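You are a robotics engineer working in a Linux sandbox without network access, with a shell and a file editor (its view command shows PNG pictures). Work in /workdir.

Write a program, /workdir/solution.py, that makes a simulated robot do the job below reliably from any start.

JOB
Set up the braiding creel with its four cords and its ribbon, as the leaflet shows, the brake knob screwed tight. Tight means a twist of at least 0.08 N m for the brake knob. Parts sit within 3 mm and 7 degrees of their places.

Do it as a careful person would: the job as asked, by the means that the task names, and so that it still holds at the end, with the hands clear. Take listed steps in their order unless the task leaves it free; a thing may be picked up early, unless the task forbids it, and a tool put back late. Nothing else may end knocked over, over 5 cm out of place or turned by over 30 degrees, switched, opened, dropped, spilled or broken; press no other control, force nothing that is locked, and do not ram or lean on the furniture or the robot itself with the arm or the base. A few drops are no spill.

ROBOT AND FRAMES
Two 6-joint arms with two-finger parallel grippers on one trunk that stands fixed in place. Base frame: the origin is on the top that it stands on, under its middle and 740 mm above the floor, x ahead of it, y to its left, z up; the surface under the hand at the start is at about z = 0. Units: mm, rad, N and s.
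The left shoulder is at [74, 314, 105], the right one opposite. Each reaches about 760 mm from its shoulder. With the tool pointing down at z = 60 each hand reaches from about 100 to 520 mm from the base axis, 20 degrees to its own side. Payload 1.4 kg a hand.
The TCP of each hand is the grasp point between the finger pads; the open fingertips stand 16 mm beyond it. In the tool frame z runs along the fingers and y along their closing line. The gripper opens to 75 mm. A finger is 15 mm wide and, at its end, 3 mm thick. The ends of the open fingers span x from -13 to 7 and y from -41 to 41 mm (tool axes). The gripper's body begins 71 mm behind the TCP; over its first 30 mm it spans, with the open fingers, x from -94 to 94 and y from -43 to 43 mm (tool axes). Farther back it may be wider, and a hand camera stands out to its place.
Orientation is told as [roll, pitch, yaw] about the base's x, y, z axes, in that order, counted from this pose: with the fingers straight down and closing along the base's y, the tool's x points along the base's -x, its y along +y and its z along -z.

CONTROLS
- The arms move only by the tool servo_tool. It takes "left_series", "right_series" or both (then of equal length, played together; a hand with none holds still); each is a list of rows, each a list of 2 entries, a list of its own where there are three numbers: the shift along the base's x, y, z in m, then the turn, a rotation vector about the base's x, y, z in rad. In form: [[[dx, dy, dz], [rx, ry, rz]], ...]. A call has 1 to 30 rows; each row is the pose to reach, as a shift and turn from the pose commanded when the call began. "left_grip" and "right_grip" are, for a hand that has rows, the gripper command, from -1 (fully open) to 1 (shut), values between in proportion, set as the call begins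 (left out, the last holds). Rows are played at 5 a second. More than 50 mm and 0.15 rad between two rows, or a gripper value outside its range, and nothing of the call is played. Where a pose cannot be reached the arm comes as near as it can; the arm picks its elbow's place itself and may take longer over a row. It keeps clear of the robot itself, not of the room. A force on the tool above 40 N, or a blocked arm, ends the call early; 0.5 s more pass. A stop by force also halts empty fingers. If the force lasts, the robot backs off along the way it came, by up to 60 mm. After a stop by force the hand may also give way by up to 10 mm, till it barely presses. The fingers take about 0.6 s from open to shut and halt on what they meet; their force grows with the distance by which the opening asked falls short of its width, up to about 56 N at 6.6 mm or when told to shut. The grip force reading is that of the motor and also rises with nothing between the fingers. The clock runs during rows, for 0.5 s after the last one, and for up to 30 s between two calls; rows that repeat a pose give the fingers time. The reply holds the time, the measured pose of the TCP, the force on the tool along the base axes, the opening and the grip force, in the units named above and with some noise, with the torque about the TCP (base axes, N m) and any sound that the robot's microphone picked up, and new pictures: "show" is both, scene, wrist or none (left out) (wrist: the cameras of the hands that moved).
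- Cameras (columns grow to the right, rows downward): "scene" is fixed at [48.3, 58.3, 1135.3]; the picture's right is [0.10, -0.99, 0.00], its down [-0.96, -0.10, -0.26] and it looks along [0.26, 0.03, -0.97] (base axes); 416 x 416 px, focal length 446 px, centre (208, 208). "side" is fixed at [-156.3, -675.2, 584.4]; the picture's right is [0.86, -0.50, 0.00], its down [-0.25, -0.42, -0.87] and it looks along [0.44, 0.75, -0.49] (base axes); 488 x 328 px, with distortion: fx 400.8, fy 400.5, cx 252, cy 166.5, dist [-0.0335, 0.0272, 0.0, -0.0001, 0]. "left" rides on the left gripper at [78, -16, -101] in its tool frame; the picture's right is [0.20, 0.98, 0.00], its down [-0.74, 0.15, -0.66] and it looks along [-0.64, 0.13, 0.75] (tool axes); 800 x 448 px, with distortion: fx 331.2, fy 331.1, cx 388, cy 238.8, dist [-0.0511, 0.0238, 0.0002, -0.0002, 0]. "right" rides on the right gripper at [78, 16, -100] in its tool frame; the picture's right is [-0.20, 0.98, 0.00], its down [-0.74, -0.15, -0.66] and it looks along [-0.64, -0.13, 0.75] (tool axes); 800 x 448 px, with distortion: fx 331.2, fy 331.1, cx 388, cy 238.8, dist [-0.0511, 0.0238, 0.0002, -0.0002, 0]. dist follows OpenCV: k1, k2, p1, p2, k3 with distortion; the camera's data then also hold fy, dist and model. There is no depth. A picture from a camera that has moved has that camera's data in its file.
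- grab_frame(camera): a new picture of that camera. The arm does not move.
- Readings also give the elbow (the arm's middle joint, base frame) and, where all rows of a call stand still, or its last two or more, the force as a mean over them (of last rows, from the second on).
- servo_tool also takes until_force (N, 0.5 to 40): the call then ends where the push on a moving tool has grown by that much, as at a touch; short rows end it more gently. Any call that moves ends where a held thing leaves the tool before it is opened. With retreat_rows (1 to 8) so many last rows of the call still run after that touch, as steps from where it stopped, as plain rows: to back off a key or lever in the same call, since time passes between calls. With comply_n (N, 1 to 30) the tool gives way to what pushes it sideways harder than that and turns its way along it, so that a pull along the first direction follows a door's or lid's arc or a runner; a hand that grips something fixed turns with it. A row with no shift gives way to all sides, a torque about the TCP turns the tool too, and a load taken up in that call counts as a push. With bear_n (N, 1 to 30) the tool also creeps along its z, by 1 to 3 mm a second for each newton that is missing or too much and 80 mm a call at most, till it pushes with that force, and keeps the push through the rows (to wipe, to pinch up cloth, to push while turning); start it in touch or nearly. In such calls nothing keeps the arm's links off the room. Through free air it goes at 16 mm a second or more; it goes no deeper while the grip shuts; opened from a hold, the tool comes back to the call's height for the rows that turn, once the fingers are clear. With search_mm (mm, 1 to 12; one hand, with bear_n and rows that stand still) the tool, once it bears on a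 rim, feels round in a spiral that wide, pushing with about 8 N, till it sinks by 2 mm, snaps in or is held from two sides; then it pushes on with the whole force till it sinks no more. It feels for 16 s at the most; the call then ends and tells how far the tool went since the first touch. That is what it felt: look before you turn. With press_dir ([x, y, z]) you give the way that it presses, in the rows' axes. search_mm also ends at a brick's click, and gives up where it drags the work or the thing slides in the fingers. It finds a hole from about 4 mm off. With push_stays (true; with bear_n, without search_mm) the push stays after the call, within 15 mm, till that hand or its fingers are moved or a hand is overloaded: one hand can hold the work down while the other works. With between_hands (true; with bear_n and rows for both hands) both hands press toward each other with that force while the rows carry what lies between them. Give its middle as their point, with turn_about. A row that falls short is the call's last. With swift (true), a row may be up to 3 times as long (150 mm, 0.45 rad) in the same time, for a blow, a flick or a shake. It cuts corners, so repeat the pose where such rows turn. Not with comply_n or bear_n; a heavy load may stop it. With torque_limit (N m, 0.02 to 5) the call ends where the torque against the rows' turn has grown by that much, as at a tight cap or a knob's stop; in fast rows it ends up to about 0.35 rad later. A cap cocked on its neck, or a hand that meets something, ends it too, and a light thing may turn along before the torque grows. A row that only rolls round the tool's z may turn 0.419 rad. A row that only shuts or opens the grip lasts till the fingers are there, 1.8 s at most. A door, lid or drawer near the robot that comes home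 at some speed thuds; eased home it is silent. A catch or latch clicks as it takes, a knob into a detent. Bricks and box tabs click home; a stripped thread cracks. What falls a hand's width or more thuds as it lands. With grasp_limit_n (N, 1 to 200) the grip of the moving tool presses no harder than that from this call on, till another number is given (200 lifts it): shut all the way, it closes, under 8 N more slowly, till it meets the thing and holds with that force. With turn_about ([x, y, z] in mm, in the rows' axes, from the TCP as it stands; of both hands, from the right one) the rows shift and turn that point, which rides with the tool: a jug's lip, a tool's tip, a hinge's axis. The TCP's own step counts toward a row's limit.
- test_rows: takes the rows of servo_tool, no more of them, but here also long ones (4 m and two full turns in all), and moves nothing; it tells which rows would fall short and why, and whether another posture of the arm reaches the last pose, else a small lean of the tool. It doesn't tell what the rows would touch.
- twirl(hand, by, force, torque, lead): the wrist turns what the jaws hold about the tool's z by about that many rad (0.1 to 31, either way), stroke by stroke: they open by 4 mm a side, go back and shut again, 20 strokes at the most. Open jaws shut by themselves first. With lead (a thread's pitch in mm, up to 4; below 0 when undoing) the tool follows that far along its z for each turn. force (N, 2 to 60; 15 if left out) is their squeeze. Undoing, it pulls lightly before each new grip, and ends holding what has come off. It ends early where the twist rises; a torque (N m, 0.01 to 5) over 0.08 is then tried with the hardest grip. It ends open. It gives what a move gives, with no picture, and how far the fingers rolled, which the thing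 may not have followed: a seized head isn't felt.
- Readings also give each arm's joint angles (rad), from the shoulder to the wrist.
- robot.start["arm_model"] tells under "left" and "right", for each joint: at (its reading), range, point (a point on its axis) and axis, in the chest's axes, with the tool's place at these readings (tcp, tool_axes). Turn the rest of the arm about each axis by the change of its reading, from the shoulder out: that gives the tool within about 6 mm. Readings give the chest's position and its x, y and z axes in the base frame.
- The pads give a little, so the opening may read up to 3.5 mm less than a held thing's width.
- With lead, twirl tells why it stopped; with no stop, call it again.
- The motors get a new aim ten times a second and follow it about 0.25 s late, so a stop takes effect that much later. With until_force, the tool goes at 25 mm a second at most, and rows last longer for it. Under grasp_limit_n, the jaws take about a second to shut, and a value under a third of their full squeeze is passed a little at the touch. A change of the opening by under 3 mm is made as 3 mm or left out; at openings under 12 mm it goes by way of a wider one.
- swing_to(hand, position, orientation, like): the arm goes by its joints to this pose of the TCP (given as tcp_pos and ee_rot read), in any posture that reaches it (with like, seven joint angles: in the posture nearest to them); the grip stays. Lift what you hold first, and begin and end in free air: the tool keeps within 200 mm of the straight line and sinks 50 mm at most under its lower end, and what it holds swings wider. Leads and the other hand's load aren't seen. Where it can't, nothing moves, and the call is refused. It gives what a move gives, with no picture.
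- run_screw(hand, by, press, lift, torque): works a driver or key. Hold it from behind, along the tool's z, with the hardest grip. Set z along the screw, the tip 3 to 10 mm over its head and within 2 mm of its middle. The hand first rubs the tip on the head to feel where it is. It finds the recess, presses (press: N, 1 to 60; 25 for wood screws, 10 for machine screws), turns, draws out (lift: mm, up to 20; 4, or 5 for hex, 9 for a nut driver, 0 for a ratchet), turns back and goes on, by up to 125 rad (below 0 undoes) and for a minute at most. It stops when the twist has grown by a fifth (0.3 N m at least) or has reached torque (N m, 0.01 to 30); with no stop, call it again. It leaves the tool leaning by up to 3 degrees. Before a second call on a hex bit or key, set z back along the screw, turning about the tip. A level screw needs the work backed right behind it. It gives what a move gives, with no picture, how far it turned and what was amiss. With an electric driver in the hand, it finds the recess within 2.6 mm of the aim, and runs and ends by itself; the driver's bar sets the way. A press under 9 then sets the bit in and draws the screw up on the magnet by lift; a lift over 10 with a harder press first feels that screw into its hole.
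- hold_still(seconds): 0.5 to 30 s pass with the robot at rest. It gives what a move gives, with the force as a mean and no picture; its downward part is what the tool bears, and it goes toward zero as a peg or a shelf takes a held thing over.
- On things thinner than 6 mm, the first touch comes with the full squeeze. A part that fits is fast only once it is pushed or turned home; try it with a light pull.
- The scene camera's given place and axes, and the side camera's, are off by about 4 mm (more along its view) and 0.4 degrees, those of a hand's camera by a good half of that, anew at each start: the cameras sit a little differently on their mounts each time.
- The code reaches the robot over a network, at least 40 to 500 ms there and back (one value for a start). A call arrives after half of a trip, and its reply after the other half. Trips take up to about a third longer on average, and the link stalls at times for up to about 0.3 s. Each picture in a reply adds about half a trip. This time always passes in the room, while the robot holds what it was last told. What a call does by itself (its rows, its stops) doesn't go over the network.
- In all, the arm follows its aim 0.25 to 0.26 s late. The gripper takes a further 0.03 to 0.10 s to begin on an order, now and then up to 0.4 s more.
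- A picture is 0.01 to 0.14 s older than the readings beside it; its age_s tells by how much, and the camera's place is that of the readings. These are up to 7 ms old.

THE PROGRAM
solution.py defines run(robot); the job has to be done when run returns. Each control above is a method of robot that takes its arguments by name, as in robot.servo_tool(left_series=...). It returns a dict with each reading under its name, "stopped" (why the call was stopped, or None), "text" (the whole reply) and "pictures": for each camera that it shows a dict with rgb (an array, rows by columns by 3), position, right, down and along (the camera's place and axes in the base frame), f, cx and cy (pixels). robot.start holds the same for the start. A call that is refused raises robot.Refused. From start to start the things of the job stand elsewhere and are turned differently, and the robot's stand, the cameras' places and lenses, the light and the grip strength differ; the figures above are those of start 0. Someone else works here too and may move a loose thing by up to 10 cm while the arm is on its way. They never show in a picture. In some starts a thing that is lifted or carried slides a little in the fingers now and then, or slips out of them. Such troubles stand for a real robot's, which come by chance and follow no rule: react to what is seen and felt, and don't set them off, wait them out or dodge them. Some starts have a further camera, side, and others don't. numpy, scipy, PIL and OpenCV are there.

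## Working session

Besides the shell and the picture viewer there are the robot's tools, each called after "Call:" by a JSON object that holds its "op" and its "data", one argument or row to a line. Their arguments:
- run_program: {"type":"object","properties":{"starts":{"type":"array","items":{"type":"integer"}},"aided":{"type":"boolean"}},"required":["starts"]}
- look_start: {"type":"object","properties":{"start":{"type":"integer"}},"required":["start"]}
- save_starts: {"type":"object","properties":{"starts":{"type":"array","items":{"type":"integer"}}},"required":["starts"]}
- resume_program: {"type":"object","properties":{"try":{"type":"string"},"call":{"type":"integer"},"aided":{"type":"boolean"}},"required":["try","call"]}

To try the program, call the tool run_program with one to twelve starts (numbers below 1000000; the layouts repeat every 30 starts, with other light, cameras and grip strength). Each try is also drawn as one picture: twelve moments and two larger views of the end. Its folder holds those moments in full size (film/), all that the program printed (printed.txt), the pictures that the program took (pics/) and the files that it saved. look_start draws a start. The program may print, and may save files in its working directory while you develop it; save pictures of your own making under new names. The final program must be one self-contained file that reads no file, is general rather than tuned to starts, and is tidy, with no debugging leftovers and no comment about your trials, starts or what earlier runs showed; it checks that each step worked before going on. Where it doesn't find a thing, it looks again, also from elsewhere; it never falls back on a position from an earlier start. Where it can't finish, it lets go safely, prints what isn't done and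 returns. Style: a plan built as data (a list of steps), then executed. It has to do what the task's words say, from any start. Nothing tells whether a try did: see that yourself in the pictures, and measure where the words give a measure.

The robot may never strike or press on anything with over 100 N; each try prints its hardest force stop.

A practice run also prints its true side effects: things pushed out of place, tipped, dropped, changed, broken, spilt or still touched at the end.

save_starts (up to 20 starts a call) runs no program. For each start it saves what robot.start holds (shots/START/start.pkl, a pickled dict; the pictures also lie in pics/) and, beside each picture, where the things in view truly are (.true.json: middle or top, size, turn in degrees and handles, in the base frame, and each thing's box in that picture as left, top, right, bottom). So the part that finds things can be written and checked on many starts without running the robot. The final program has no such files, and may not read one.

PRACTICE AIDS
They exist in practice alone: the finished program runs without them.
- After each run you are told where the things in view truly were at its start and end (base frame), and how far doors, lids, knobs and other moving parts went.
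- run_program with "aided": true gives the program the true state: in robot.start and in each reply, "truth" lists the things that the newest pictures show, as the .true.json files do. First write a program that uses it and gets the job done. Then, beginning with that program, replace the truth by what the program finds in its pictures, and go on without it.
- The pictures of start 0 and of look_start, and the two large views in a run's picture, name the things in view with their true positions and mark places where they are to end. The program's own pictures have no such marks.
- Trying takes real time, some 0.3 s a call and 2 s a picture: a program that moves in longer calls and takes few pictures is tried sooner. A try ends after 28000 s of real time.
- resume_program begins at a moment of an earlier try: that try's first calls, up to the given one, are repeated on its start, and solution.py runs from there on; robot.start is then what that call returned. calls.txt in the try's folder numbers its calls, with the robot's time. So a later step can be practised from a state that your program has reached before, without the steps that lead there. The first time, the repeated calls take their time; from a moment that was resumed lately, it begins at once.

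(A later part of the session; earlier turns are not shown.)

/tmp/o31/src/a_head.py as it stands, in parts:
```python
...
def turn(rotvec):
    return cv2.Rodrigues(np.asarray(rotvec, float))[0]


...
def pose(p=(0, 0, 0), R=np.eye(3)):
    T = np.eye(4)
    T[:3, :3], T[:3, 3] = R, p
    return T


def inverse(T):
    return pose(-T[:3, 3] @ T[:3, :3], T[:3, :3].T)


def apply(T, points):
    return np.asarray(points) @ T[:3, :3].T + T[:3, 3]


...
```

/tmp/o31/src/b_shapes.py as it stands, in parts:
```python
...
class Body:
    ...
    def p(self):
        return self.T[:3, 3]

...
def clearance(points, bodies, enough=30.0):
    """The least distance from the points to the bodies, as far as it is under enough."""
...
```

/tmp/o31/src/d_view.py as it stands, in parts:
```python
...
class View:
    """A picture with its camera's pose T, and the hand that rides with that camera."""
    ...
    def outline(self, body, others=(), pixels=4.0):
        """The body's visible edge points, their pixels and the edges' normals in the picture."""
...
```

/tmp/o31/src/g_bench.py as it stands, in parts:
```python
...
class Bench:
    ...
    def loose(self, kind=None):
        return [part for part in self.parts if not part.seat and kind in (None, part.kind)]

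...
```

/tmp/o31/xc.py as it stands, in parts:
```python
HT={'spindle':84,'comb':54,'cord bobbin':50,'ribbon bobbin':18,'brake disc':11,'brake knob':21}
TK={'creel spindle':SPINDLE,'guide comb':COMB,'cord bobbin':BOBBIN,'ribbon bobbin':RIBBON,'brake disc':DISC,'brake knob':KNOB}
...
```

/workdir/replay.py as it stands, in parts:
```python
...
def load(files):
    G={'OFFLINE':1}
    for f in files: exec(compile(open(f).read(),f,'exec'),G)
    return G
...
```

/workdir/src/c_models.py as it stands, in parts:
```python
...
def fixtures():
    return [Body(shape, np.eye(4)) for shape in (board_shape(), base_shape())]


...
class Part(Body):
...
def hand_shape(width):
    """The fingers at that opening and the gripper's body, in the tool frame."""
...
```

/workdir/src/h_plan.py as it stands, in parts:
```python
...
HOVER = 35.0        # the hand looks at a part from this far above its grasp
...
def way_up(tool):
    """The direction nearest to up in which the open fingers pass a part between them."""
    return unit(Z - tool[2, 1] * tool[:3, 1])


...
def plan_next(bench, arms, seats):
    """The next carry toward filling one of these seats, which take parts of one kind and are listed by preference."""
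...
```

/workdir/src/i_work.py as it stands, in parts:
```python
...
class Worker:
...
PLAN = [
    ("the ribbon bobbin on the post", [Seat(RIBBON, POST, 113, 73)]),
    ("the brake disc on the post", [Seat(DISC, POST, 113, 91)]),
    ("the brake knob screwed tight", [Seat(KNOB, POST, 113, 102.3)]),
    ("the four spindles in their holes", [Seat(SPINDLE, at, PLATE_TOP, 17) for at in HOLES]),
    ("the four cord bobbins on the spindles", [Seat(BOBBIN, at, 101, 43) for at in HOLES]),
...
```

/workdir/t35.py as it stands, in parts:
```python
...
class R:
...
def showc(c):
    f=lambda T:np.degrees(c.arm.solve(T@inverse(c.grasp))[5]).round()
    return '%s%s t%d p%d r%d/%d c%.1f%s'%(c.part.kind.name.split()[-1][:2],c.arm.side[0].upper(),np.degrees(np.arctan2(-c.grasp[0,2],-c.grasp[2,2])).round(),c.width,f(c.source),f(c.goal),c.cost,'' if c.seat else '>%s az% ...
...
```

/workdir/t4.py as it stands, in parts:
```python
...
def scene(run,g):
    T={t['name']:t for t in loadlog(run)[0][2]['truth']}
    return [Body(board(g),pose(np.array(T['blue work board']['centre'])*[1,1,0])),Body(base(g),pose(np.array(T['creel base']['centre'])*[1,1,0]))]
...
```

View /workdir/v/a.png

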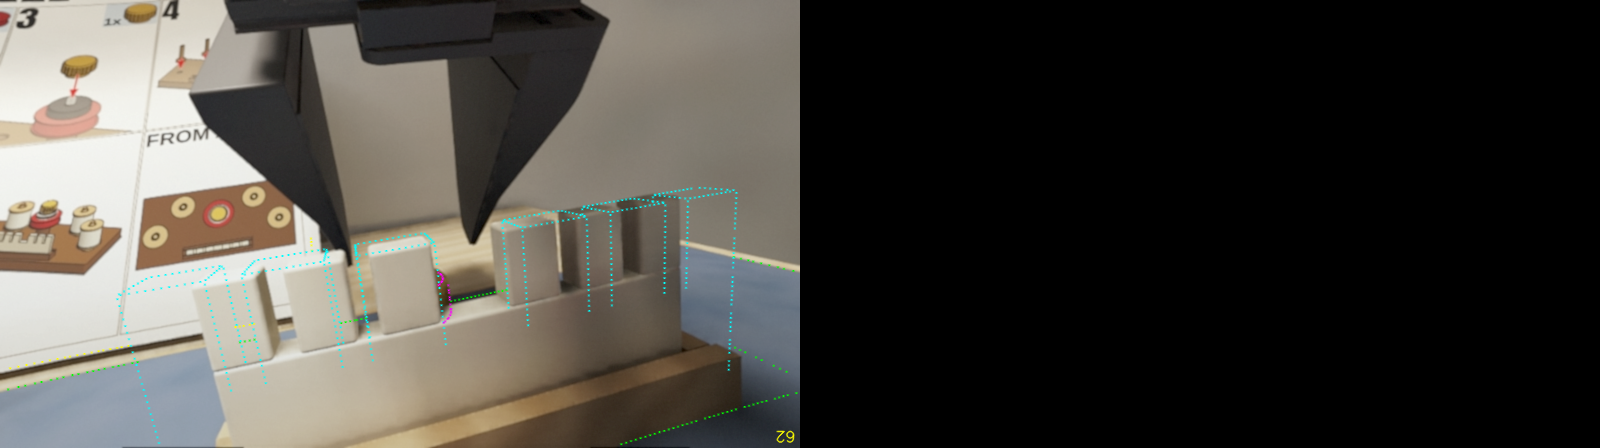

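```bash
cd /workdir && sed -n 20,80p t35.py; echo ----; cat t47.py; echo ----; cat dev.py; echo ---; sed -n 1,146p src/c_models.py
```

```text
            if t['name']=='creel base': cb=t
    B.leaflet.T=pose((lf['centre'][0]-cb['centre'][0]-96,lf['centre'][1]-cb['centre'][1],0),turn(np.radians(lf['yaw']+90)*Z)); print('    leaflet',B.leaflet.p,lf['yaw'])
    return w,B,P
if __name__=='__main__':
  for run in RUNS[int(sys.argv[1]):int(sys.argv[2])]:
    w,B,P=setup(run); s=run[9:]; t=time.time()
    if len(sys.argv)>3:
      for _,(x,) in PLAN[:3]: p=B.loose(x.kind)[0]; p.T,p.seat=x.T,x
    try:
      for name,seats in PLAN[3:4] if len(sys.argv)>3 else PLAN:
        for _ in range(8):
            empty=[x for x in seats if all(p.seat is not x for p in P)]
            if not empty: break
            t1=time.time(); c=plan_next(B,w.arms,empty); s+=' | '+showc(c)+(' (%.0fs)'%(time.time()-t1) if time.time()-t1>5 else ''); c.part.T,c.part.seat=c.goal,c.seat
    except Trouble as e: s+=' !!! '+str(e)
    print(s,'%.0fs'%(time.time()-t),flush=True)
----
# full plans for fallen spindles
from t45 import *
rng=np.random.default_rng(int(sys.argv[1])); w,B,add=state(); add(COMB,COMB_STORE)
for xy in ((-108.9,272.4),(-29.8,316.5),(-11,140),(96,381)): add(BOBBIN,pose((*xy,9)))
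keep=[(p,p.T) for p in B.parts]
for i in range(int(sys.argv[2])):
    B.parts=[p for p,T in keep]
    for p,T in keep: p.T=T
    ns=3
    for x in PLAN[3][1][:ns]: add(SPINDLE,x.T,x)
    while True:
        xy=np.array([rng.uniform(-60,200),rng.uniform(-200,400)]); az=rng.uniform(-np.pi,np.pi)
        if i==0 and sys.argv[1]=='1': xy,az=np.array([83.,104]),0.
        T=lying(SPINDLE,xy,az); pts=apply(T,SPINDLE.shape.creases[:,:3]); 
        if clearance(pts,B.bodies)>-0.5 and abs(T[2,2])<0.2: break
    p=add(SPINDLE,T); s='%s az%d z%d'%(xy.round(),np.degrees(az),T[2,3]); t=time.time()
    try:
        for _ in range(5):
            c=plan_next(B,w.arms,PLAN[3][1][3:]); s+=' | '+showc(c); c.part.T,c.part.seat=c.goal,c.seat
            if c.seat: break
    except Trouble as e: s+=' !!! '+str(e)
    print(s,'%.0fs'%(time.time()-t),flush=True)
----
import glob,pickle,json,os
for _f in sorted(glob.glob('/workdir/src/*.py')): exec(compile(open(_f).read(),_f,'exec'))
np.set_printoptions(precision=3,suppress=True,linewidth=170)
from montage import mont
from xlib import rot_of,Kin,J
from tr import truth
def loadlog(run): return pickle.load(open(f'/workdir/runs/{run}/log.pkl','rb'))
def draw(view,bodies,others=(),k=1,box=None,rgb=None,gamma=1.0):
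    im=np.clip(view.rgb if rgb is None else rgb,0,255); im=(255*(im/255)**gamma).astype(np.uint8)[...,::-1]
    x0,y0,x1,y1=[int(v) for v in box] if box is not None else (0,0,*view.size)
    x0=max(x0,0);y0=max(y0,0)
    im=cv2.resize(np.ascontiguousarray(im[y0:y1,x0:x1]),None,fx=k,fy=k,interpolation=cv2.INTER_CUBIC)
    for i,b in enumerate(bodies):
        _,uv,_=view.outline(b,others)
        for u in (uv-[x0,y0]+.5)*k-.5: cv2.circle(im,tuple((u*16).round().astype(int)),12 if k>1.5 else 6,[(0,255,0),(255,0,255),(0,255,255),(255,255,0)][i%4],-1,cv2.LINE_AA,4)
    return im
KN={k.name:k for k in list(globals().values()) if isinstance(k,Kind)}
def looks(*runs):
    out=[]
    for run in runs:
        for d in pickle.load(open(f'/workdir/v/looks_{run}.pkl','rb')):
            rgb=cv2.imread(d['file'])[...,::-1]; v=View({**d['pic'],'rgb':rgb}); v.raw=rgb; v.T=d['T']; v.d=d
            v.riders=[(hand_shape(round(d['width'])),inverse(d['mount']))]
            v.parts=[]
            for name,T,t,held in d['parts']:
                p=Part(KN[name],T); p.t=t; p.held=held; v.parts.append(p)
            yield v
HT={'spindle':84,'comb':54,'cord bobbin':50,'ribbon bobbin':18,'brake disc':11,'brake knob':21}
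TK={'creel spindle':SPINDLE,'guide comb':COMB,'cord bobbin':BOBBIN,'ribbon bobbin':RIBBON,'brake disc':DISC,'brake knob':KNOB}
RUNS=[r for r in sorted(os.listdir('/workdir/runs')) if r.startswith('023')]
def true_parts(run):
    L=loadlog(run); T={}
    for l in L:
        for t in (l[2].get('truth') or []) if isinstance(l[2],dict) else []: T[t['name'],tuple(t['centre'])]=t
    t=[t for t in T.values() if t['name']=='creel base'][0]; S=inverse(pose([*t['centre'][:2],0],turn(np.radians(t['yaw'])*Z))); out=[]
    for t in T.values():
        if t['name'] in TK:
            k=TK[t['name']]; p=Part(k,S@pose(t['centre'],turn(np.radians(t['yaw'])*Z))@pose(-HT[k.name]/2*Z)); p.t=t; p.c=apply(S,t['centre']); out.append(p)
    return out
---


# ---------------------------------------------------------------- the creel, its parts and the hand

BOARD_TOP, RACK_TOP, HOLDER_TOP, PLATE_TOP, RAIL_TOP = 9.0, 25.3, 22.9, 33.0, 47.0
BOARD, BLUE = ((-160, 160), (-500, 380)), ((-156.5, 156.5), (-496.3, 376.3))
PLATE, RAIL = ((-139.6, 139.6), (-69.7, 69.7)), ((-61.3, 61.3), (-62.6, -41.4))
RACK, HOLDER = ((20.4, 131), (119.7, 220.4)), ((58.5, 81.7), (-398.7, -271.3))
RACK_HOLES = [(x, y) for x in (40, 110) for y in (140, 200)]
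HOLES = [(112, -12), (66, 40), (-66, 40), (-112, -12)]
POST, SLOT = (0, 15), (0, -52)
COMB_STORE = pose((*np.mean(HOLDER, axis=1), BOARD_TOP), turn(np.pi / 2 * Z))


def board_shape():
    """The work board with the spindles' rack and the comb's holder on it."""
    shape = Shape().block(*BOARD, (-20, BOARD_TOP)).frame(*BLUE, BOARD_TOP)
    for sides, top in ((RACK, RACK_TOP), (HOLDER, HOLDER_TOP)):
        shape.block(*sides, (BOARD_TOP, top)).frame(*sides, top)
    shape.frame(*HOLDER, BOARD_TOP + 0.3)
    for at in RACK_HOLES:
        shape.ring(5.4, RACK_TOP, at)
    return shape


def base_shape():
    """The creel's base: a plate with four holes, a slotted rail and a post with a stud."""
    shape = Shape().block(*PLATE, (BOARD_TOP, PLATE_TOP)).frame(*PLATE, PLATE_TOP)
    for at in HOLES:
        shape.ring(5.3, PLATE_TOP, at)
    shape.block(*RAIL, (PLATE_TOP, RAIL_TOP)).frame(*RAIL, RAIL_TOP)
    shape.frame((-55.2, 55.2), (SLOT[1] - 5.8, SLOT[1] + 5.8), RAIL_TOP)
    shape.drum(11.6, PLATE_TOP, 65, POST, rims=(0,)).drum(17.8, 72, 72.8, POST, rims=(1,), wall=False)
    return shape.drum(4, 73, 111.7, POST, rims=(1,))


def fixtures():
    return [Body(shape, np.eye(4)) for shape in (board_shape(), base_shape())]


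def leaflet_shape():
    """The leaflet, which leans back from its foot, and the room behind it."""
    shape = Shape().hull([(x, y, z) for y in (-210, 210) for x, z in ((0, 0), (0, 5), (150, 262), (190, 0))])
    return shape.line((150, -210, 262), (0, -210, 5), (0, 210, 5), (150, 210, 262))


def comb_shape():
    faces, end = (-3.8, 3.8), 54.8
    shape = Shape().block((-end, end), faces, (0, 35)).frame((-end, end), faces, 0.2)
    for side, y in product((-1, 1), faces):
        shape.line((side * end, y, 0.2), (side * end, y, 35), (side * end, 0, 35))
    for tooth in ((7.8, 20.5), (25.5, 37.7), (43, end)):
        for xs in np.outer((-1, 1), tooth):
            shape.block(xs, faces, (35, 53.8)).frame(xs, faces, 53.8)
            for x, y in product(xs, faces):
                shape.line((x, y, 35), (x, y, 53.8))
    return shape


def turned(*drums, bore=None):
    """A round part: each drum is its radius, its two heights, the rims that show and whether its wall does."""
    shape = Shape()
    for radius, z0, z1, rims, wall in drums:
        shape.drum(radius, z0, z1, rims=rims, wall=wall)
    return shape.ring(bore, shape.high[2]) if bore else shape


@dataclass(eq=False)
class Kind:
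    name: str
    count: int
    shape: Shape
    pinches: tuple      # where it may be pinched, the best first: x, z and its width there
    tint: tuple         # lightness, red over green and green over blue, as logarithms, beside the board's
    rests: tuple        # how it may lie other than upright: its tilt in degrees and the height of its middle

    @property
    def reversible(self):
        return self in (RIBBON, DISC, BOBBIN)


RIBBON = Kind("ribbon bobbin", 1, turned((27.9, 0.3, 1, (1,), False), (25.6, 1, 17, (), True),
                                         (27.9, 17, 17.8, (1,), False), bore=4.8),
              ((0, 8, 56),), (-0.5, 1.35, 0.2), ((20, 16), (50, 27), (90, 28)))
DISC = Kind("brake disc", 1, turned((18.8, 1.1, 10.2, (0, 1), True), bore=4.8),
            ((0, 6, 38),), (-1.1, 0.15, 0.14), ((20, 11), (50, 18), (90, 19)))
KNOB = Kind("brake knob", 1, turned((10.8, 0.2, 7, (0,), True), (15.7, 7, 19, (0,), True),
                                    (13.9, 19, 20.7, (1,), False)),
            ((0, 13, 32), (0, 9, 32)), (-0.1, 0.3, 1.0), ((25, 14), (55, 15), (90, 16), (155, 15), (180, 10.5)))
SPINDLE = Kind("spindle", 4, turned((4.9, 1.5, 16, (0,), True), (11.9, 16, 25.6, (0, 1), True),
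                                    (4.9, 25.6, 82.4, (0,), True), (3.9, 82.4, 83.6, (1,), False)),
               ((0, 62, 10), (0, 53, 10), (0, 20, 24), (0, 3, 10)), (0.15, 0.28, 0.45), ((63, 23), (98, 10)))
BOBBIN = Kind("cord bobbin", 4, turned((22, 0.1, 3.3, (0, 1), False), (21.2, 3.3, 45.6, (), True),
                                       (22, 45.6, 49.4, (0, 1), False), bore=6.2),
              ((0, 33, 44),), (0.15, 0.22, 0.35), ((20, 30), (90, 22)))
COMB = Kind("comb", 1, comb_shape(), ((-31, 28, 8), (0, 28, 8)), (0.15, 0.18, 0.25), ())
KINDS = (COMB, RIBBON, KNOB, DISC, BOBBIN, SPINDLE)


class Part(Body):
    def __init__(self, kind, T):
        super().__init__(kind.shape, T)
        self.kind, self.seat, self.flat = kind, None, True


PINCH = np.array([-2.0, 0, 8])      # the middle of the fingertips' pads in the tool frame
FINGER = np.array([(15, -9, 2.5), (-12, -26, 7.5), (-42, -50, 20), (-62, -94, 26), (-72, -94, 26)])  # z, back, thick
MOUNTS = {side: pose((78.2, -16.2 * sign, -101.3), Rotation.from_matrix(
    [[0.203 * sign, -0.739, -0.643], [0.979, 0.153 * sign, 0.133 * sign], [0, -0.657, 0.754]]).as_matrix())
    for side, sign in (("left", 1), ("right", -1))}


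@cache
def hand_shape(width):
    """The fingers at that opening and the gripper's body, in the tool frame."""
    shape = Shape(swell=2.5).block((-94, 6), (-50, 50), (-85, -60))
    for side in (-1, 1):
        for ends in zip(FINGER, FINGER[1:]):
            shape.hull([(x, side * (width / 2 + y), z)
                        for z, back, thick in ends for x in (back, 6.5) for y in (0, thick)])
    return shape


@cache
def hand_points(width):
    """Points all over the fingers, the gripper's body, its motor and its camera."""
    points = []
    for z in np.arange(15, -62, -6.0):
        back, thick = (np.interp(-z, -FINGER[:, 0], FINGER[:, column]) for column in (1, 2))
        points += [(x, side * (width / 2 + y), z) for x in np.linspace(back, 7, int(3 - back / 10))
                   for y in (0, thick) for side in (-1, 1)]
    points += product(np.linspace(-94, 7, 9), np.linspace(-50, 50, 9), [-60])
    points += product((-94, -44, 7), (-50, 0, 50), [-90])
    points += product((-78, -44, -10), (-32, 0, 32), (-130, -170, -210))
    points += product((70, 86, 102), (-36, -18, 0, 18, 36), (-88, -125))
    points += product((25, 40, 55), (-16, 0, 16), [-115])
    return np.array(points, float)


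def finger_edges(width):
    shape = Shape()
    for side in (-1, 1):
        for line in ([(6.4, 2.4, 14.1), (7.9, 5.4, -9.2)], [(7.9, 5.4, -12.2), (8.7, 20.2, -50)],
                     [(6.4, 2.4, 14.1), (6.4, 0, 14.1), (-5.5, 0, 14.4), (-25.5, 0, -12), (-40.3, 0, -35)]):
            shape.line(*[(x, side * (width / 2 + y), z) for x, y, z in line])
    return shape
```

```bash
cd /workdir && cat src/b_shapes.py src/d_view.py; ls shots | head -5; ls shots/6; python - <<'EOF'
import json,glob
print(open(glob.glob('/workdir/shots/6/pics/*scene.true.json')[0]).read()[:900])
EOF
```

```text
# ---------------------------------------------------------------- shapes

def stitches(a, b):
    """Points a millimetre apart from a to b, each followed by the line's direction."""
    n = max(int(np.linalg.norm(b - a)), 1)
    return np.c_[a + np.outer((np.arange(n) + 0.5) / n, b - a), np.tile(unit(b - a), (n, 1))]


class Shape:
    """Convex solids (for hiding and clearance) and the edges that show in a picture."""

    def __init__(self, swell=-0.2):
        self.solids, self.walls, self.creases, self.swell = [], [], np.zeros((0, 6)), swell
        self.low, self.high = np.full(3, np.inf), np.full(3, -np.inf)
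        self.middle, self.reach = np.zeros(3), 0.0

    def enclose(self, corners):
        self.low, self.high = np.minimum(self.low, corners.min(axis=0)), np.maximum(self.high, corners.max(axis=0))
        self.middle, self.reach = (self.low + self.high) / 2, np.linalg.norm(self.high - self.low) / 2
        return self

    def hull(self, corners):
        corners = np.array(corners, float)
        self.solids.append((np.unique(ConvexHull(corners).equations.round(5), axis=0), None))
        return self.enclose(corners)

    def block(self, xs, ys, zs):
        return self.hull([(x, y, z) for x in xs for y in ys for z in zs])

    def line(self, *points):
        points = np.array(points, float)
        self.creases = np.vstack([self.creases, *map(stitches, points[:-1], points[1:])])
        return self

    def frame(self, xs, ys, z):
        (x0, x1), (y0, y1) = xs, ys
        return self.line((x0, y0, z), (x1, y0, z), (x1, y1, z), (x0, y1, z), (x0, y0, z))

    def ring(self, radius, z, at=(0, 0)):
        a = np.linspace(0, 2 * np.pi, int(2 * np.pi * radius), endpoint=False)
        c, s = np.cos(a), np.sin(a)
        ring = np.c_[at[0] + radius * c, at[1] + radius * s, z + 0 * a, -s, c, 0 * a]
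        self.creases = np.vstack([self.creases, ring])
        return self

    def drum(self, radius, z0, z1, at=(0, 0), rims=(0, 1), wall=True):
        self.solids.append((np.array([(0, 0, 1, -z1), (0, 0, -1, z0)], float), (np.array(at), radius)))
        self.enclose(np.array([(at[0] - radius, at[1] - radius, z0), (at[0] + radius, at[1] + radius, z1)]))
        if wall:
            self.walls.append((np.array(at, float), radius, z0, z1))
        for end in rims:
            self.ring(radius, (z0, z1)[end], at)
        return self

    def edges(self, eye, angle):
        """Points along the edges, about that angle apart as seen from the eye, and their tangents."""
        edges = [self.creases]
        for at, radius, z0, z1 in self.walls:
            dx, dy = eye[:2] - at
            half = np.arccos(min(radius / np.hypot(dx, dy), 1))
            for a in np.arctan2(dy, dx) + np.array([-half, half]):
                xy = at + radius * np.array([np.cos(a), np.sin(a)])
                edges.append(stitches(np.r_[xy, z0], np.r_[xy, z1]))
        edges = np.vstack(edges)
        share = np.minimum(1 / (angle * np.linalg.norm(edges[:, :3] - eye, axis=1)), 1)
        edges = edges[np.diff(np.floor(np.cumsum(share)), prepend=0) > 0]
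        return edges[:, :3], edges[:, 3:]

    def hides(self, points, eye, swell):
        """Which points lie behind the solids, these being swollen by that much."""
        rays, hidden = unit(eye - points), np.zeros(len(points), bool)
        near = np.linalg.norm(cross(points - self.middle, rays), axis=1) < self.reach + swell + 1
        if not near.any():
            return hidden
        p, d = points[near], rays[near]
        far = np.linalg.norm(eye - p, axis=1)
        for planes, round_ in self.solids:
            rate = d @ planes[:, :3].T + 1e-9
            t = (swell - p @ planes[:, :3].T - planes[:, 3]) / rate
            enter = np.where(rate < 0, t, 0).max(axis=1)
            leave = np.where(rate > 0, t, far[:, None]).min(axis=1)
            if round_:
                o, a = p[:, :2] - round_[0], (d[:, :2] ** 2).sum(axis=1) + 1e-9
                b = (o * d[:, :2]).sum(axis=1)
                root = np.sqrt(np.maximum(b * b - a * ((o * o).sum(axis=1) - (round_[1] + swell) ** 2), 0))
                enter, leave = np.maximum(enter, (-b - root) / a), np.minimum(leave, (root - b) / a)
            hidden[near] |= leave > enter + 0.01
        return hidden

    def distance(self, points):
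        """The distance of each point from the solids (a little short near corners)."""
        least = np.full(len(points), np.inf)
        for planes, round_ in self.solids:
            out = (points @ planes[:, :3].T + planes[:, 3]).max(axis=1)
            if round_:
                side = np.linalg.norm(points[:, :2] - round_[0], axis=1) - round_[1]
                out = np.where((out > 0) & (side > 0), np.hypot(out, side), np.maximum(out, side))
            least = np.minimum(least, out)
        return least


class Body:
    """A shape at a pose."""

    def __init__(self, shape, T):
        self.shape, self.T = shape, T

    @property
    def p(self):
        return self.T[:3, 3]

    @property
    def axis(self):
        return self.T[:3, 2]

    @property
    def middle(self):
        return apply(self.T, self.shape.middle)

    def hides(self, points, eye, swell):
        back = inverse(self.T)
        return self.shape.hides(apply(back, points), apply(back, eye), swell)

    def distance(self, points):
        return self.shape.distance(apply(inverse(self.T), points))


def clearance(points, bodies, enough=30.0):
    """The least distance from the points to the bodies, as far as it is under enough."""
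    for body in bodies:
        local = apply(inverse(body.T), points)
        local = local[((local > body.shape.low - enough) & (local < body.shape.high + enough)).all(axis=1)]
        if len(local):
            enough = min(enough, body.shape.distance(local).min())
    return enough


# ---------------------------------------------------------------- pictures and edge fitting

def blurred(image, sigma):
    return cv2.GaussianBlur(image, (0, 0), sigma)


def sample(image, uv):
    """Bilinear lookup of an array of pixel positions."""
    flat = np.asarray(uv, np.float32).reshape(-1, 2)
    padded = np.pad(flat, ((0, 512 - len(flat) % 512), (0, 0))).reshape(-1, 512, 2)
    got = cv2.remap(image, padded, None, cv2.INTER_LINEAR, borderMode=cv2.BORDER_CONSTANT)
    return got.reshape(-1, *image.shape[2:])[:len(flat)].reshape(*uv.shape[:-1], *image.shape[2:])


class View:
    """A picture with its camera's pose T, and the hand that rides with that camera."""

    def __init__(self, picture):
        axes = np.array([picture["right"], picture["down"], picture["along"]]).T
        self.T = pose(picture["position"], Rotation.from_matrix(axes).as_matrix())
        self.focal = np.array([picture["f"], picture.get("fy", picture["f"])])
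        self.centre = np.array([picture["cx"], picture["cy"]]) - 0.5
        self.dist = np.array(picture.get("dist", np.zeros(5)), float)
        self.size = np.array(picture["rgb"].shape[1::-1])
        self.riders, self.placed = [], False
        self.rgb = rgb = blurred(picture["rgb"].astype(np.float32), 0.8)
        r, g, b = cv2.split(rgb)
        colours = cv2.merge([(r + g + b) / 3, r - b, g - (r + b) / 2])
        self.slopes = np.dstack([cv2.Sobel(colours, -1, *d, scale=1 / 8) for d in ((1, 0), (0, 1))])
        self.slopes /= blurred(rgb.max(axis=2), 4)[..., None] + 25
        r, g, b = cv2.split(np.log(rgb + 10))
        self.tints = cv2.merge([(r + g + b) / 3, r - g, g - b])

    @property
    def p(self):
        return self.T[:3, 3]

    def project(self, points):
        v = (points - self.p) @ self.T[:3, :3]
        xy = np.clip(v[..., :2] / np.maximum(v[..., 2:], 1), -3, 3)
        x, y = xy[..., :1], xy[..., 1:]
        k1, k2, p1, p2, k3 = self.dist
        r2 = x * x + y * y
        bent = xy * (1 + r2 * (k1 + r2 * (k2 + r2 * k3)) + 2 * p1 * y + 2 * p2 * x) + r2 * [p2, p1]
        return bent * self.focal + self.centre

    def rays(self, uv):
        """The directions of these pixels in the camera's frame."""
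        xy = cv2.undistortPoints(((uv - self.centre) / self.focal)[:, None], np.eye(3), self.dist)[:, 0]
        return unit(np.c_[xy, np.ones(len(xy))])

    def inside(self, uv, border=3):
        return ((uv > border) & (uv < self.size - 1 - border)).all(axis=-1)

    def sees(self, points, others, own=None):
        """Which points are in the picture and behind none of the bodies, nor behind the hand."""
        seen = self.inside(self.project(points))
        covers = [(b, -0.2 if b is own else b.shape.swell) for b in others]
        covers += [(Body(shape, self.T @ T), shape.swell) for shape, T in self.riders]
        for body, swell in covers:
            if seen.any():
                seen[seen] = ~body.hides(points[seen], self.p, swell)
        return seen

    def outline(self, body, others=(), pixels=4.0):
        """The body's visible edge points, their pixels and the edges' normals in the picture."""
        points, tangents = body.shape.edges(apply(inverse(body.T), self.p), pixels / self.focal[0])
        points, tangents = apply(body.T, points), tangents @ body.T[:3, :3].T
        seen = self.sees(points, [body] + [b for b in others if b is not body], body)
        points, uv = points[seen], self.project(points[seen])
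        along = unit(self.project(points + 0.2 * tangents[seen]) - uv)
        return points, uv, along[:, ::-1] * [1, -1]

    def strength(self, uv, normals):
        """How strongly the colour changes across the normals rather than along the edges."""
        g = sample(self.slopes, uv)
        nx, ny = normals[..., :1], normals[..., 1:]
        across = np.linalg.norm(g[..., :3] * nx + g[..., 3:] * ny, axis=-1)
        along = np.linalg.norm(g[..., :3] * ny - g[..., 3:] * nx, axis=-1)
        return np.maximum(across - 0.7 * along, 0)

    def crossings(self, uv, normals, span):
        """The edges met within span pixels along each normal: their offsets and weights."""
        steps = np.arange(-span, span + 0.1, 0.5)
        s = self.strength(uv[:, None] + steps[:, None] * normals[:, None], normals[:, None])
        left, mid, right = s[:, :-2], s[:, 1:-1], s[:, 2:]
        offsets = steps[1:-1] + 0.25 * (right - left) / np.maximum(2 * mid - left - right, 1e-6)
        weights = np.where((mid > left) & (mid >= right), mid ** 2 / (mid ** 2 + 0.03 ** 2), 0)
        weights *= np.sqrt(mid / (mid.max(axis=1, keepdims=True) + 1e-6))
        best = np.argsort(-weights, axis=1)[:, :5]
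        return np.take_along_axis(offsets, best, 1), np.take_along_axis(weights, best, 1)

    def support(self, bodies, others):
        """How many of the bodies' visible edge points the picture bears out, and how many there are."""
        borne = count = 0
        for body in bodies:
            _, uv, normals = self.outline(body, others)
            if len(uv):
                offsets, weights = self.crossings(uv, normals, 3)
                borne, count = borne + (weights * (np.abs(offsets) < 1.5)).max(axis=1).sum(), count + len(uv)
        return np.array([borne, count])

    def share(self, body, others):
        """The share of a body's visible edges that the picture bears out."""
        borne, count = self.support([body], others)
        return borne / (count + 5)


def firmness(mm, rad):
    """The information matrix of a pose that is known to these standard deviations."""
    return np.diag(1 / np.r_[np.broadcast_to(mm, 3), np.broadcast_to(rad, 3)] ** 2)


def fit(pairs, free, others=(), blurs=(6, 3, 1.5, 0.8), guesses=()):
    """Moves the free views and bodies until the edges of each (view, body) pair lie on the picture's.

    free maps each of them to the firmness of its present pose; guesses may pair some of them
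    with another pose to search from. Returns their covariances.
    """
    slot = {m: slice(6 * i, 6 * i + 6) for i, m in enumerate(free)}
    start = {m: m.T for m in free}
    prior = np.zeros((6 * len(free),) * 2)
    for m in free:
        prior[slot[m], slot[m]] = free[m]
    for m, T in guesses:
        m.T = T
    normal = prior
    for blur in blurs:
        rows, offsets, weights = [], [], []
        for view, body in pairs:
            points, uv, normals = view.outline(body, others)
            if len(points) == 0:
                continue
            pull = np.stack([((view.project(points + 0.1 * e) - uv) * normals).sum(axis=1) / 0.1
                             for e in (X, Y, Z)], axis=1)
            row = np.zeros((len(points), len(prior)))
            for m, sign in ((body, 1), (view, -1)):
                if m in free:
                    row[:, slot[m]] = sign * np.c_[pull, cross(points - m.p, pull)]
            found = view.crossings(uv, normals, np.ceil(2.5 * blur + 1))
            rows.append(row), offsets.append(found[0]), weights.append(found[1])
        if not rows:
            break
        rows, offsets, weights = np.vstack(rows), np.vstack(offsets), np.vstack(weights)
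        moved = np.concatenate([gap(m.T, start[m]) for m in free])
        step = np.zeros(len(prior))
        for _ in range(8):
            like = weights * np.exp(-0.5 * ((offsets - (rows @ step)[:, None]) / blur) ** 2)
            like /= (like.sum(axis=1, keepdims=True) + 0.15) * (blur + 0.4) ** 2
            normal = prior + rows.T @ (rows * like.sum(axis=1)[:, None])
            step = np.linalg.solve(normal, rows.T @ (like * offsets).sum(axis=1) - prior @ moved)
        for m in free:
            m.T = nudged(m.T, step[slot[m]])
    spread = np.linalg.inv(normal)
    return {m: spread[slot[m], slot[m]] for m in free}




def match_board(view, spread, seed=0):
    """The camera pose, within that covariance of the view's, that best explains the board's blue."""
    eye, cell, origin = view.p, 4.0, (100, 165)
    face = np.zeros((300, 200), np.float32)

    def paint(xs, ys, heights, value):
        corners = np.array([(x, y, z) for x in xs for y in ys for z in heights], float)
        flat = eye[:2] + (corners - eye)[:, :2] * ((BOARD_TOP - eye[2]) / (corners[:, 2:] - eye[2]))
        cv2.fillConvexPoly(face, cv2.convexHull((flat / cell + origin).round().astype(np.int32)), value)

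    paint(*BLUE, [BOARD_TOP], 1)
    paint(*PLATE, [BOARD_TOP, PLATE_TOP], 0)
    paint(*RACK, [BOARD_TOP, RACK_TOP], 0)
    step = view.size[0] // 80
    uv = np.mgrid[4:view.size[0] - 4:step, 4:view.size[1] - 4:step].reshape(2, -1).T.astype(float)
    rays = view.rays(uv)
    clear = view.sees(apply(view.T, 160 * rays), [])
    rays = rays[clear].astype(np.float32)
    blue = -sample(cv2.blur(view.tints, (step, step)), uv[clear])[:, 1:].sum(axis=1)
    blue = np.tanh((blue - np.mean(np.percentile(blue, (25, 93)))) / 0.2)
    root, rng = np.linalg.cholesky(spread), np.random.default_rng(seed)
    mean, scatter = np.zeros(6), 2 * np.eye(6)
    for blur in np.geomspace(8, 1.2, 18):
        pattern = blurred(face, blur) - blurred(face, 8 + 2 * blur)
        draws = rng.multivariate_normal(mean, scatter, 200)
        cameras = np.array([nudged(view.T, root @ d) for d in draws], np.float32)
        ways, eyes = rays @ cameras[:, :3, :3].transpose(0, 2, 1), cameras[:, None, :3, 3]
        hits = eyes[..., :2] + ways[..., :2] * (BOARD_TOP - eyes[..., 2:]) / np.minimum(ways[..., 2:], -1e-3)
        expected = sample(pattern, hits / cell + origin)
        scores = (expected * blue).sum(axis=1) / (np.linalg.norm(expected, axis=1) + 1)
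        best = draws[np.argsort(0.002 * scores.max() * (draws ** 2).sum(axis=1) - scores)[:25]]
        scatter = 0.3 * scatter + 0.7 * (best - mean).T @ (best - mean) / len(best)
        mean = best.mean(axis=0)
    return nudged(view.T, root @ mean)
0
1
10
11
12
pics
start.pkl
{"time_s": 0.0, "things": [{"name": "creel base", "centre": [340.0, 110.0, 61.0], "size": [280.0, 140.0, 104.0], "yaw": 0.0, "tilt": 0, "foot_top_z": [9.0, 113.0], "box": [117, 187, 242, 272]}, {"name": "creel spindle", "centre": [435.0, 463.0, 51.0], "size": [24.0, 24.0, 84.0], "yaw": -169.0, "tilt": 0, "foot_top_z": [9.0, 93.0], "box": [91, 358, 106, 371]}, {"name": "cord bobbin", "centre": [522.0, 398.0, 25.0], "size": [44.0, 44.0, 50.0], "yaw": -172.0, "tilt": 0, "foot_top_z": [0.0, 50.0], "box": [61, 315, 86, 336]}, {"name": "creel spindle", "centre": [435.0, 209.0, 51.0], "size": [24.0, 24.0, 84.0], "yaw": 85.0, "tilt": 0, "foot_top_z": [9.0, 93.0], "box": [124, 253, 136, 263]}, {"name": "cord bobbin", "centre": [345.0, 435.0, 34.0], "size": [44.0, 44.0, 50.0], "yaw": 177.0, "tilt": 0, "foot_top_z": [9.0, 59.0], "box": [129, 350, 151, 374]}, {"name": "creel spindle", "centre": [457
```

```bash
cd /workdir && cat > t56.py <<'EOF'
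# plans for all layouts from the saved truth; prints how much of each part the hand camera sees
from t35 import *
def layout(n):
    w=Worker(R(n),[]); B=w.bench; T={}
    for f in glob.glob(f'shots/{n}/pics/*.true.json'):
        for t in json.load(open(f))['things']: T[t['name'],tuple(t['centre'])]=t
    cb=[t for t in T.values() if t['name']=='creel base'][0]; S=inverse(pose([*cb['centre'][:2],0],turn(np.radians(cb['yaw'])*Z)))
    for t in T.values():
        if t['name'] in TK:
            k=TK[t['name']]; c=apply(S,t['centre']); p=Part(k,S@pose(t['centre'],turn(np.radians(t['yaw'])*Z))@pose(-HT[k.name]/2*Z))
            if t['tilt']>5:
                opts=[pose(c,turn(az*Z)@turn(np.radians(t['tilt'])*Y))@pose(-p.shape.middle) for az in np.radians(np.arange(0,360,15))]
                p.T=max(opts,key=lambda T:min(clearance(apply(T,k.shape.creases[:,:3]),B.fixtures),1)); p.flat=False
            B.parts.append(p)
        if t['name']=='leaflet': B.leaflet.T=pose((t['centre'][0]-cb['centre'][0]-96,t['centre'][1]-cb['centre'][1],0),turn(np.radians(t['yaw']+90)*Z))
    return w,B
def seen(w,c):
    B=w.bench; v=View(w.robot.start['pictures'][c.arm.side]); out=[]; T0=c.part.T; c.part.T=c.source
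    for h in (HOVER,4):
        tool=c.source@inverse(c.grasp); v.T=pose(h*way_up(tool))@tool@c.arm.mount; v.riders=[(hand_shape(round(c.opening)),inverse(c.arm.mount))]
        out.append((len(v.outline(c.part,B.bodies)[0]),len(v.outline(c.part,B.fixtures[:0])[0]),sum(len(v.outline(b,B.bodies)[0]) for b in B.fixtures)))
    c.part.T=T0; return out
if __name__=='__main__':
  for n in range(int(sys.argv[1]),int(sys.argv[2])):
    w,B=layout(n); s='%d:'%n; t=time.time(); tot=0; k=0
    try:
      for name,seats in PLAN:
        for _ in range(12):
            empty=B.empty(seats)
            if not empty or not B.loose(seats[0].kind): break
            c=plan_next(B,w.arms,empty); o=seen(w,c); k+=1
            if min(a/b for a,b,_ in o)<.7 or min(x[2] for x in o)<130 or c.cost>6 or len(sys.argv)>3: s+=' | '+showc(c)+' %s %s'%(c.source[:2,3].round().astype(int),' '.join('%d/%d m%d'%x for x in o))
            c.part.T,c.part.seat=c.goal,c.seat
    except Trouble as e: s+=' !!! '+str(e)
    print(s,'carries',k,'%.0fs'%(time.time()-t),flush=True)
EOF
(timeout 570 python t56.py 0 15 > v/o1.txt 2>&1 & timeout 570 python t56.py 15 30 > v/o2.txt 2>&1; wait); cat v/o1.txt v/o2.txt
```

```text
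0: | spL t16 p10 r3/-1 c0.2 [ 58 352] 135/135 m95 156/156 m105 | boL t16 p44 r-3/5 c0.2 [128 338] 239/239 m99 279/279 m132 carries 15 21s
1: | boL t8 p56 r6/-7 c0.3 [  -5 -205] 150/150 m190 182/182 m111 | spL t16 p10 r-5/-4 c0.2 [141 286] 135/135 m109 155/155 m142 carries 15 18s
2: | diL t8 p38 r6/-7 c0.6 [  -5 -205] 112/112 m190 132/132 m125 carries 14 14s
3: | diR t0 p38 r-4/-2 c3.9>[ -65 -160] az0 [ -52 -428] 112/112 m104 135/135 m96 | spL t16 p10 r-6/-6 c0.2 [177 249] 136/136 m108 160/160 m177 | spL t110 p10 r-14/-62 c11.8>[ -53 -184] az-120 [187 327] 100/100 m110 88/88 m115 | spR t-60 p10 r-27/60 c7.9>[ -65 -160] az53 [ -53 -184] 141/141 m427 134/134 m410 carries 16 78s
4: | diR t0 p38 r-4/-5 c4.0>[ -65 -205] az0 [ -59 -438] 108/108 m107 129/129 m101 | spL t88 p10 r5/-84 c9.2>[ -44 -148] az-150 [-9 82] 138/138 m390 189/191 m389 | spR t-60 p10 r16/60 c7.9>[-125 -115] az-45 [ -44 -148] 136/136 m589 128/128 m595 | boL t24 p44 r-2/-4 c0.4 [183 246] 220/247 m117 245/282 m211 carries 15 74s
5: | spL t24 p10 r0/-21 c0.4 [176 186] 141/141 m114 166/166 m227 | boL t24 p44 r32/18 c3.6>[ -65 -115] az43 [ 96 381] 240/240 m104 286/286 m113 carries 15 22s
6: | spL t8 p10 r2/-6 c0.0 [ 95 353] 126/126 m118 148/148 m134 | boL t16 p44 r-4/5 c0.2 [182 288] 208/233 m123 237/271 m179 carries 14 16s
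7: | diL t8 p38 r6/-6 c0.6 [  -5 -205] 114/114 m181 135/135 m109 | knR t0 p32 r1/-19 c2.7>[ -65 -160] az0 [ -66 -389] 80/80 m181 94/94 m113 | spL t16 p10 r-6/-5 c0.2 [106 333] 134/134 m111 158/158 m140 | spL t-60 p10 r-115/-71 c12.0>[  -5 -115] az-36 [ 62 239] 141/141 m415 135/135 m326 carries 15 85s
8: | spL t24 p10 r0/-20 c0.4 [140 294] 141/141 m71 164/164 m127 | boL t24 p44 r2/-20 c0.4 [100 371] 248/248 m75 284/284 m92 carries 14 23s
9: | spL t16 p10 r7/-2 c0.2 [ 73 331] 135/135 m119 158/158 m152 | spL t-60 p10 r31/53 c6.1>[-125  235] az100 [148  91] 107/107 m305 125/125 m294 carries 15 20s
10: | diR t0 p38 r-1/-2 c4.1>[ -65 -160] az0 [ -47 -437] 112/112 m147 132/132 m124 | spL t24 p10 r4/-19 c0.4 [168 239] 135/138 m110 154/159 m176 carries 12 16s
11: | boR t32 p56 r39/-7 c1.6 [ -28 -466] 178/178 m141 204/204 m105 | diR t0 p38 r23/-6 c4.3>[  -5 -160] az0 [  81 -494] 112/112 m105 133/133 m107 carries 14 19s
12: | spL t16 p10 r-4/-4 c0.2 [156 247] 133/133 m116 159/159 m179 | spL t16 p10 r7/-2 c0.2 [138 360] 133/133 m40 159/159 m56 | boL t8 p44 r7/-2 c0.0 [ 77 342] 232/232 m128 273/273 m136 carries 14 17s
13: | diR t0 p38 r4/-2 c4.3>[ -65 -160] az0 [ -71 -498] 110/110 m119 132/132 m117 | spL t24 p10 r-2/-20 c0.4 [ 49 363] 142/142 m104 167/167 m113 | spL t110 p10 r-48/-66 c10.3>[ -53 -184] az-120 [128 104] 93/93 m393 89/89 m357 | spR t-60 p10 r-27/62 c7.9>[ -65 -160] az53 [ -53 -184] 140/140 m445 130/130 m408 | boL t42 p44 r3/-17 c5.1>[ -5 115] az-36 [161 287] 257/257 m83 298/298 m123 carries 17 80s
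15: | diR t0 p38 r-6/-2 c4.3>[ -65 -160] az0 [ -69 -446] 110/110 m103 133/133 m85 | spL t16 p10 r1/4 c0.2 [ 61 358] 131/131 m113 153/153 m113 | spL t88 p10 r5/-86 c9.2>[ -44 -148] az-150 [44 81] 137/141 m405 175/182 m400 | spR t-60 p10 r14/75 c7.8>[ -65 -115] az53 [ -44 -148] 140/140 m525 133/133 m510 carries 16 79s
16: | boR t32 p56 r14/0 c3.8 [ 135 -349] 138/178 m150 76/201 m242 | diR t0 p38 r1/13 c4.1>[  -5 -205] az0 [ -82 -494] 110/110 m145 132/132 m121 | diL t8 p38 r6/-6 c0.6 [  -5 -205] 114/114 m191 133/133 m110 | knL t8 p32 r-34/-6 c0.1 [ -65 -160] 84/84 m114 105/105 m101 | boL t16 p44 r-2/5 c0.2 [-89 331] 239/239 m124 281/281 m90 | boL t16 p44 r-7/-3 c0.2 [157 292] 239/239 m108 281/281 m165 carries 14 15s
17: | spL t16 p10 r1/5 c0.2 [ 66 357] 131/131 m90 156/156 m97 | spL t16 p10 r2/7 c0.2 [167 272] 128/131 m107 152/156 m143 carries 14 16s
18: | knR t0 p32 r3/-18 c2.7>[ -65 -160] az0 [ -54 -390] 81/81 m158 96/96 m119 | spL t8 p10 r-3/-4 c0.0 [ 42 376] 127/127 m105 149/149 m100 | spL t16 p10 r4/-3 c0.2 [102 356] 133/133 m76 152/152 m94 carries 14 15s
19: | spL t24 p10 r0/-20 c0.4 [183 230] 140/140 m92 162/162 m157 | spL t24 p10 r-4/0 c0.4 [173 293] 140/140 m83 162/162 m126 carries 14 21s
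20: | spL t16 p10 r5/6 c0.2 [155 257] 136/136 m98 161/161 m138 | spL t110 p10 r4/-24 c10.6>[-125 -135] az-90 [148 160] 106/110 m340 98/103 m385 | spR t-60 p10 r-40/53 c7.8>[-125 -160] az-45 [-125 -135] 138/138 m325 128/128 m263 carries 16 63s
21: | boR t32 p56 r36/6 c1.8 [ 104 -469] 171/171 m115 193/193 m109 | diR t0 p38 r-2/-3 c4.1>[ -65 -160] az0 [ -91 -415] 108/108 m129 127/127 m145 | spL t24 p10 r-3/20 c0.4 [136 365] 141/141 m49 165/165 m83 | spL t24 p10 r1/-1 c0.6 [175 316] 141/141 m63 165/165 m101 | boL t24 p44 r1/-21 c0.7 [183 257] 223/249 m115 248/286 m193 carries 14 26s
22: | diR t0 p38 r2/14 c3.8>[ -65 -205] az0 [ -77 -400] 111/111 m132 131/131 m94 | spL t16 p10 r4/3 c0.2 [ 94 333] 134/134 m92 155/155 m118 | spL t122 p10 r-7/-39 c11.4>[-125 -135] az-90 [147 192] 108/113 m330 83/101 m366 | spR t-60 p10 r-38/71 c7.9>[-125 -115] az-45 [-125 -135] 138/138 m328 125/125 m262 | boL t8 p44 r-5/3 c0.0 [ 33 373] 232/232 m88 273/273 m78 | boL t32 p44 r42/5 c3.9>[-125 -115] az-27 [184 294] 250/250 m107 288/288 m100 carries 18 76s
23: | boL t8 p56 r3/7 c0.3 [  -5 -205] 151/151 m194 185/185 m119 | diL t8 p38 r3/7 c0.6 [  -5 -205] 114/114 m185 134/134 m110 | knR t8 p32 r9/4 c3.0>[ -65 -160] az43 [ 111 -395] 77/84 m221 69/106 m275 | boL t16 p44 r-3/0 c0.2 [118 339] 241/241 m107 284/284 m132 carries 15 23s
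24: | spL t16 p10 r-6/0 c0.2 [148 319] 133/133 m81 155/155 m107 | spL t110 p10 r46/-29 c10.8>[-125 -135] az-90 [157 126] 100/100 m307 97/97 m265 | spR t-60 p10 r-32/66 c7.9>[-125 -160] az-45 [-125 -135] 137/137 m271 128/128 m182 carries 18 78s
25: | diR t0 p38 r-1/-3 c3.8>[  -5 -205] az0 [ -57 -380] 111/111 m161 133/133 m92 | diL t8 p38 r7/-4 c0.6 [  -5 -205] 113/113 m170 132/132 m101 | knR t16 p32 r30/-6 c2.7>[ -65 -160] az125 [  20 -312] 90/90 m184 110/110 m121 | spL t16 p10 r-4/-3 c0.2 [153 281] 134/134 m99 155/155 m150 | spL t110 p10 r-37/-23 c9.9>[-125 -135] az-90 [ 41 449] 163/163 m95 191/191 m106 | spR t-60 p10 r-33/63 c7.9>[-125 -160] az-45 [-125 -135] 139/139 m288 130/130 m225 carries 16 76s
```

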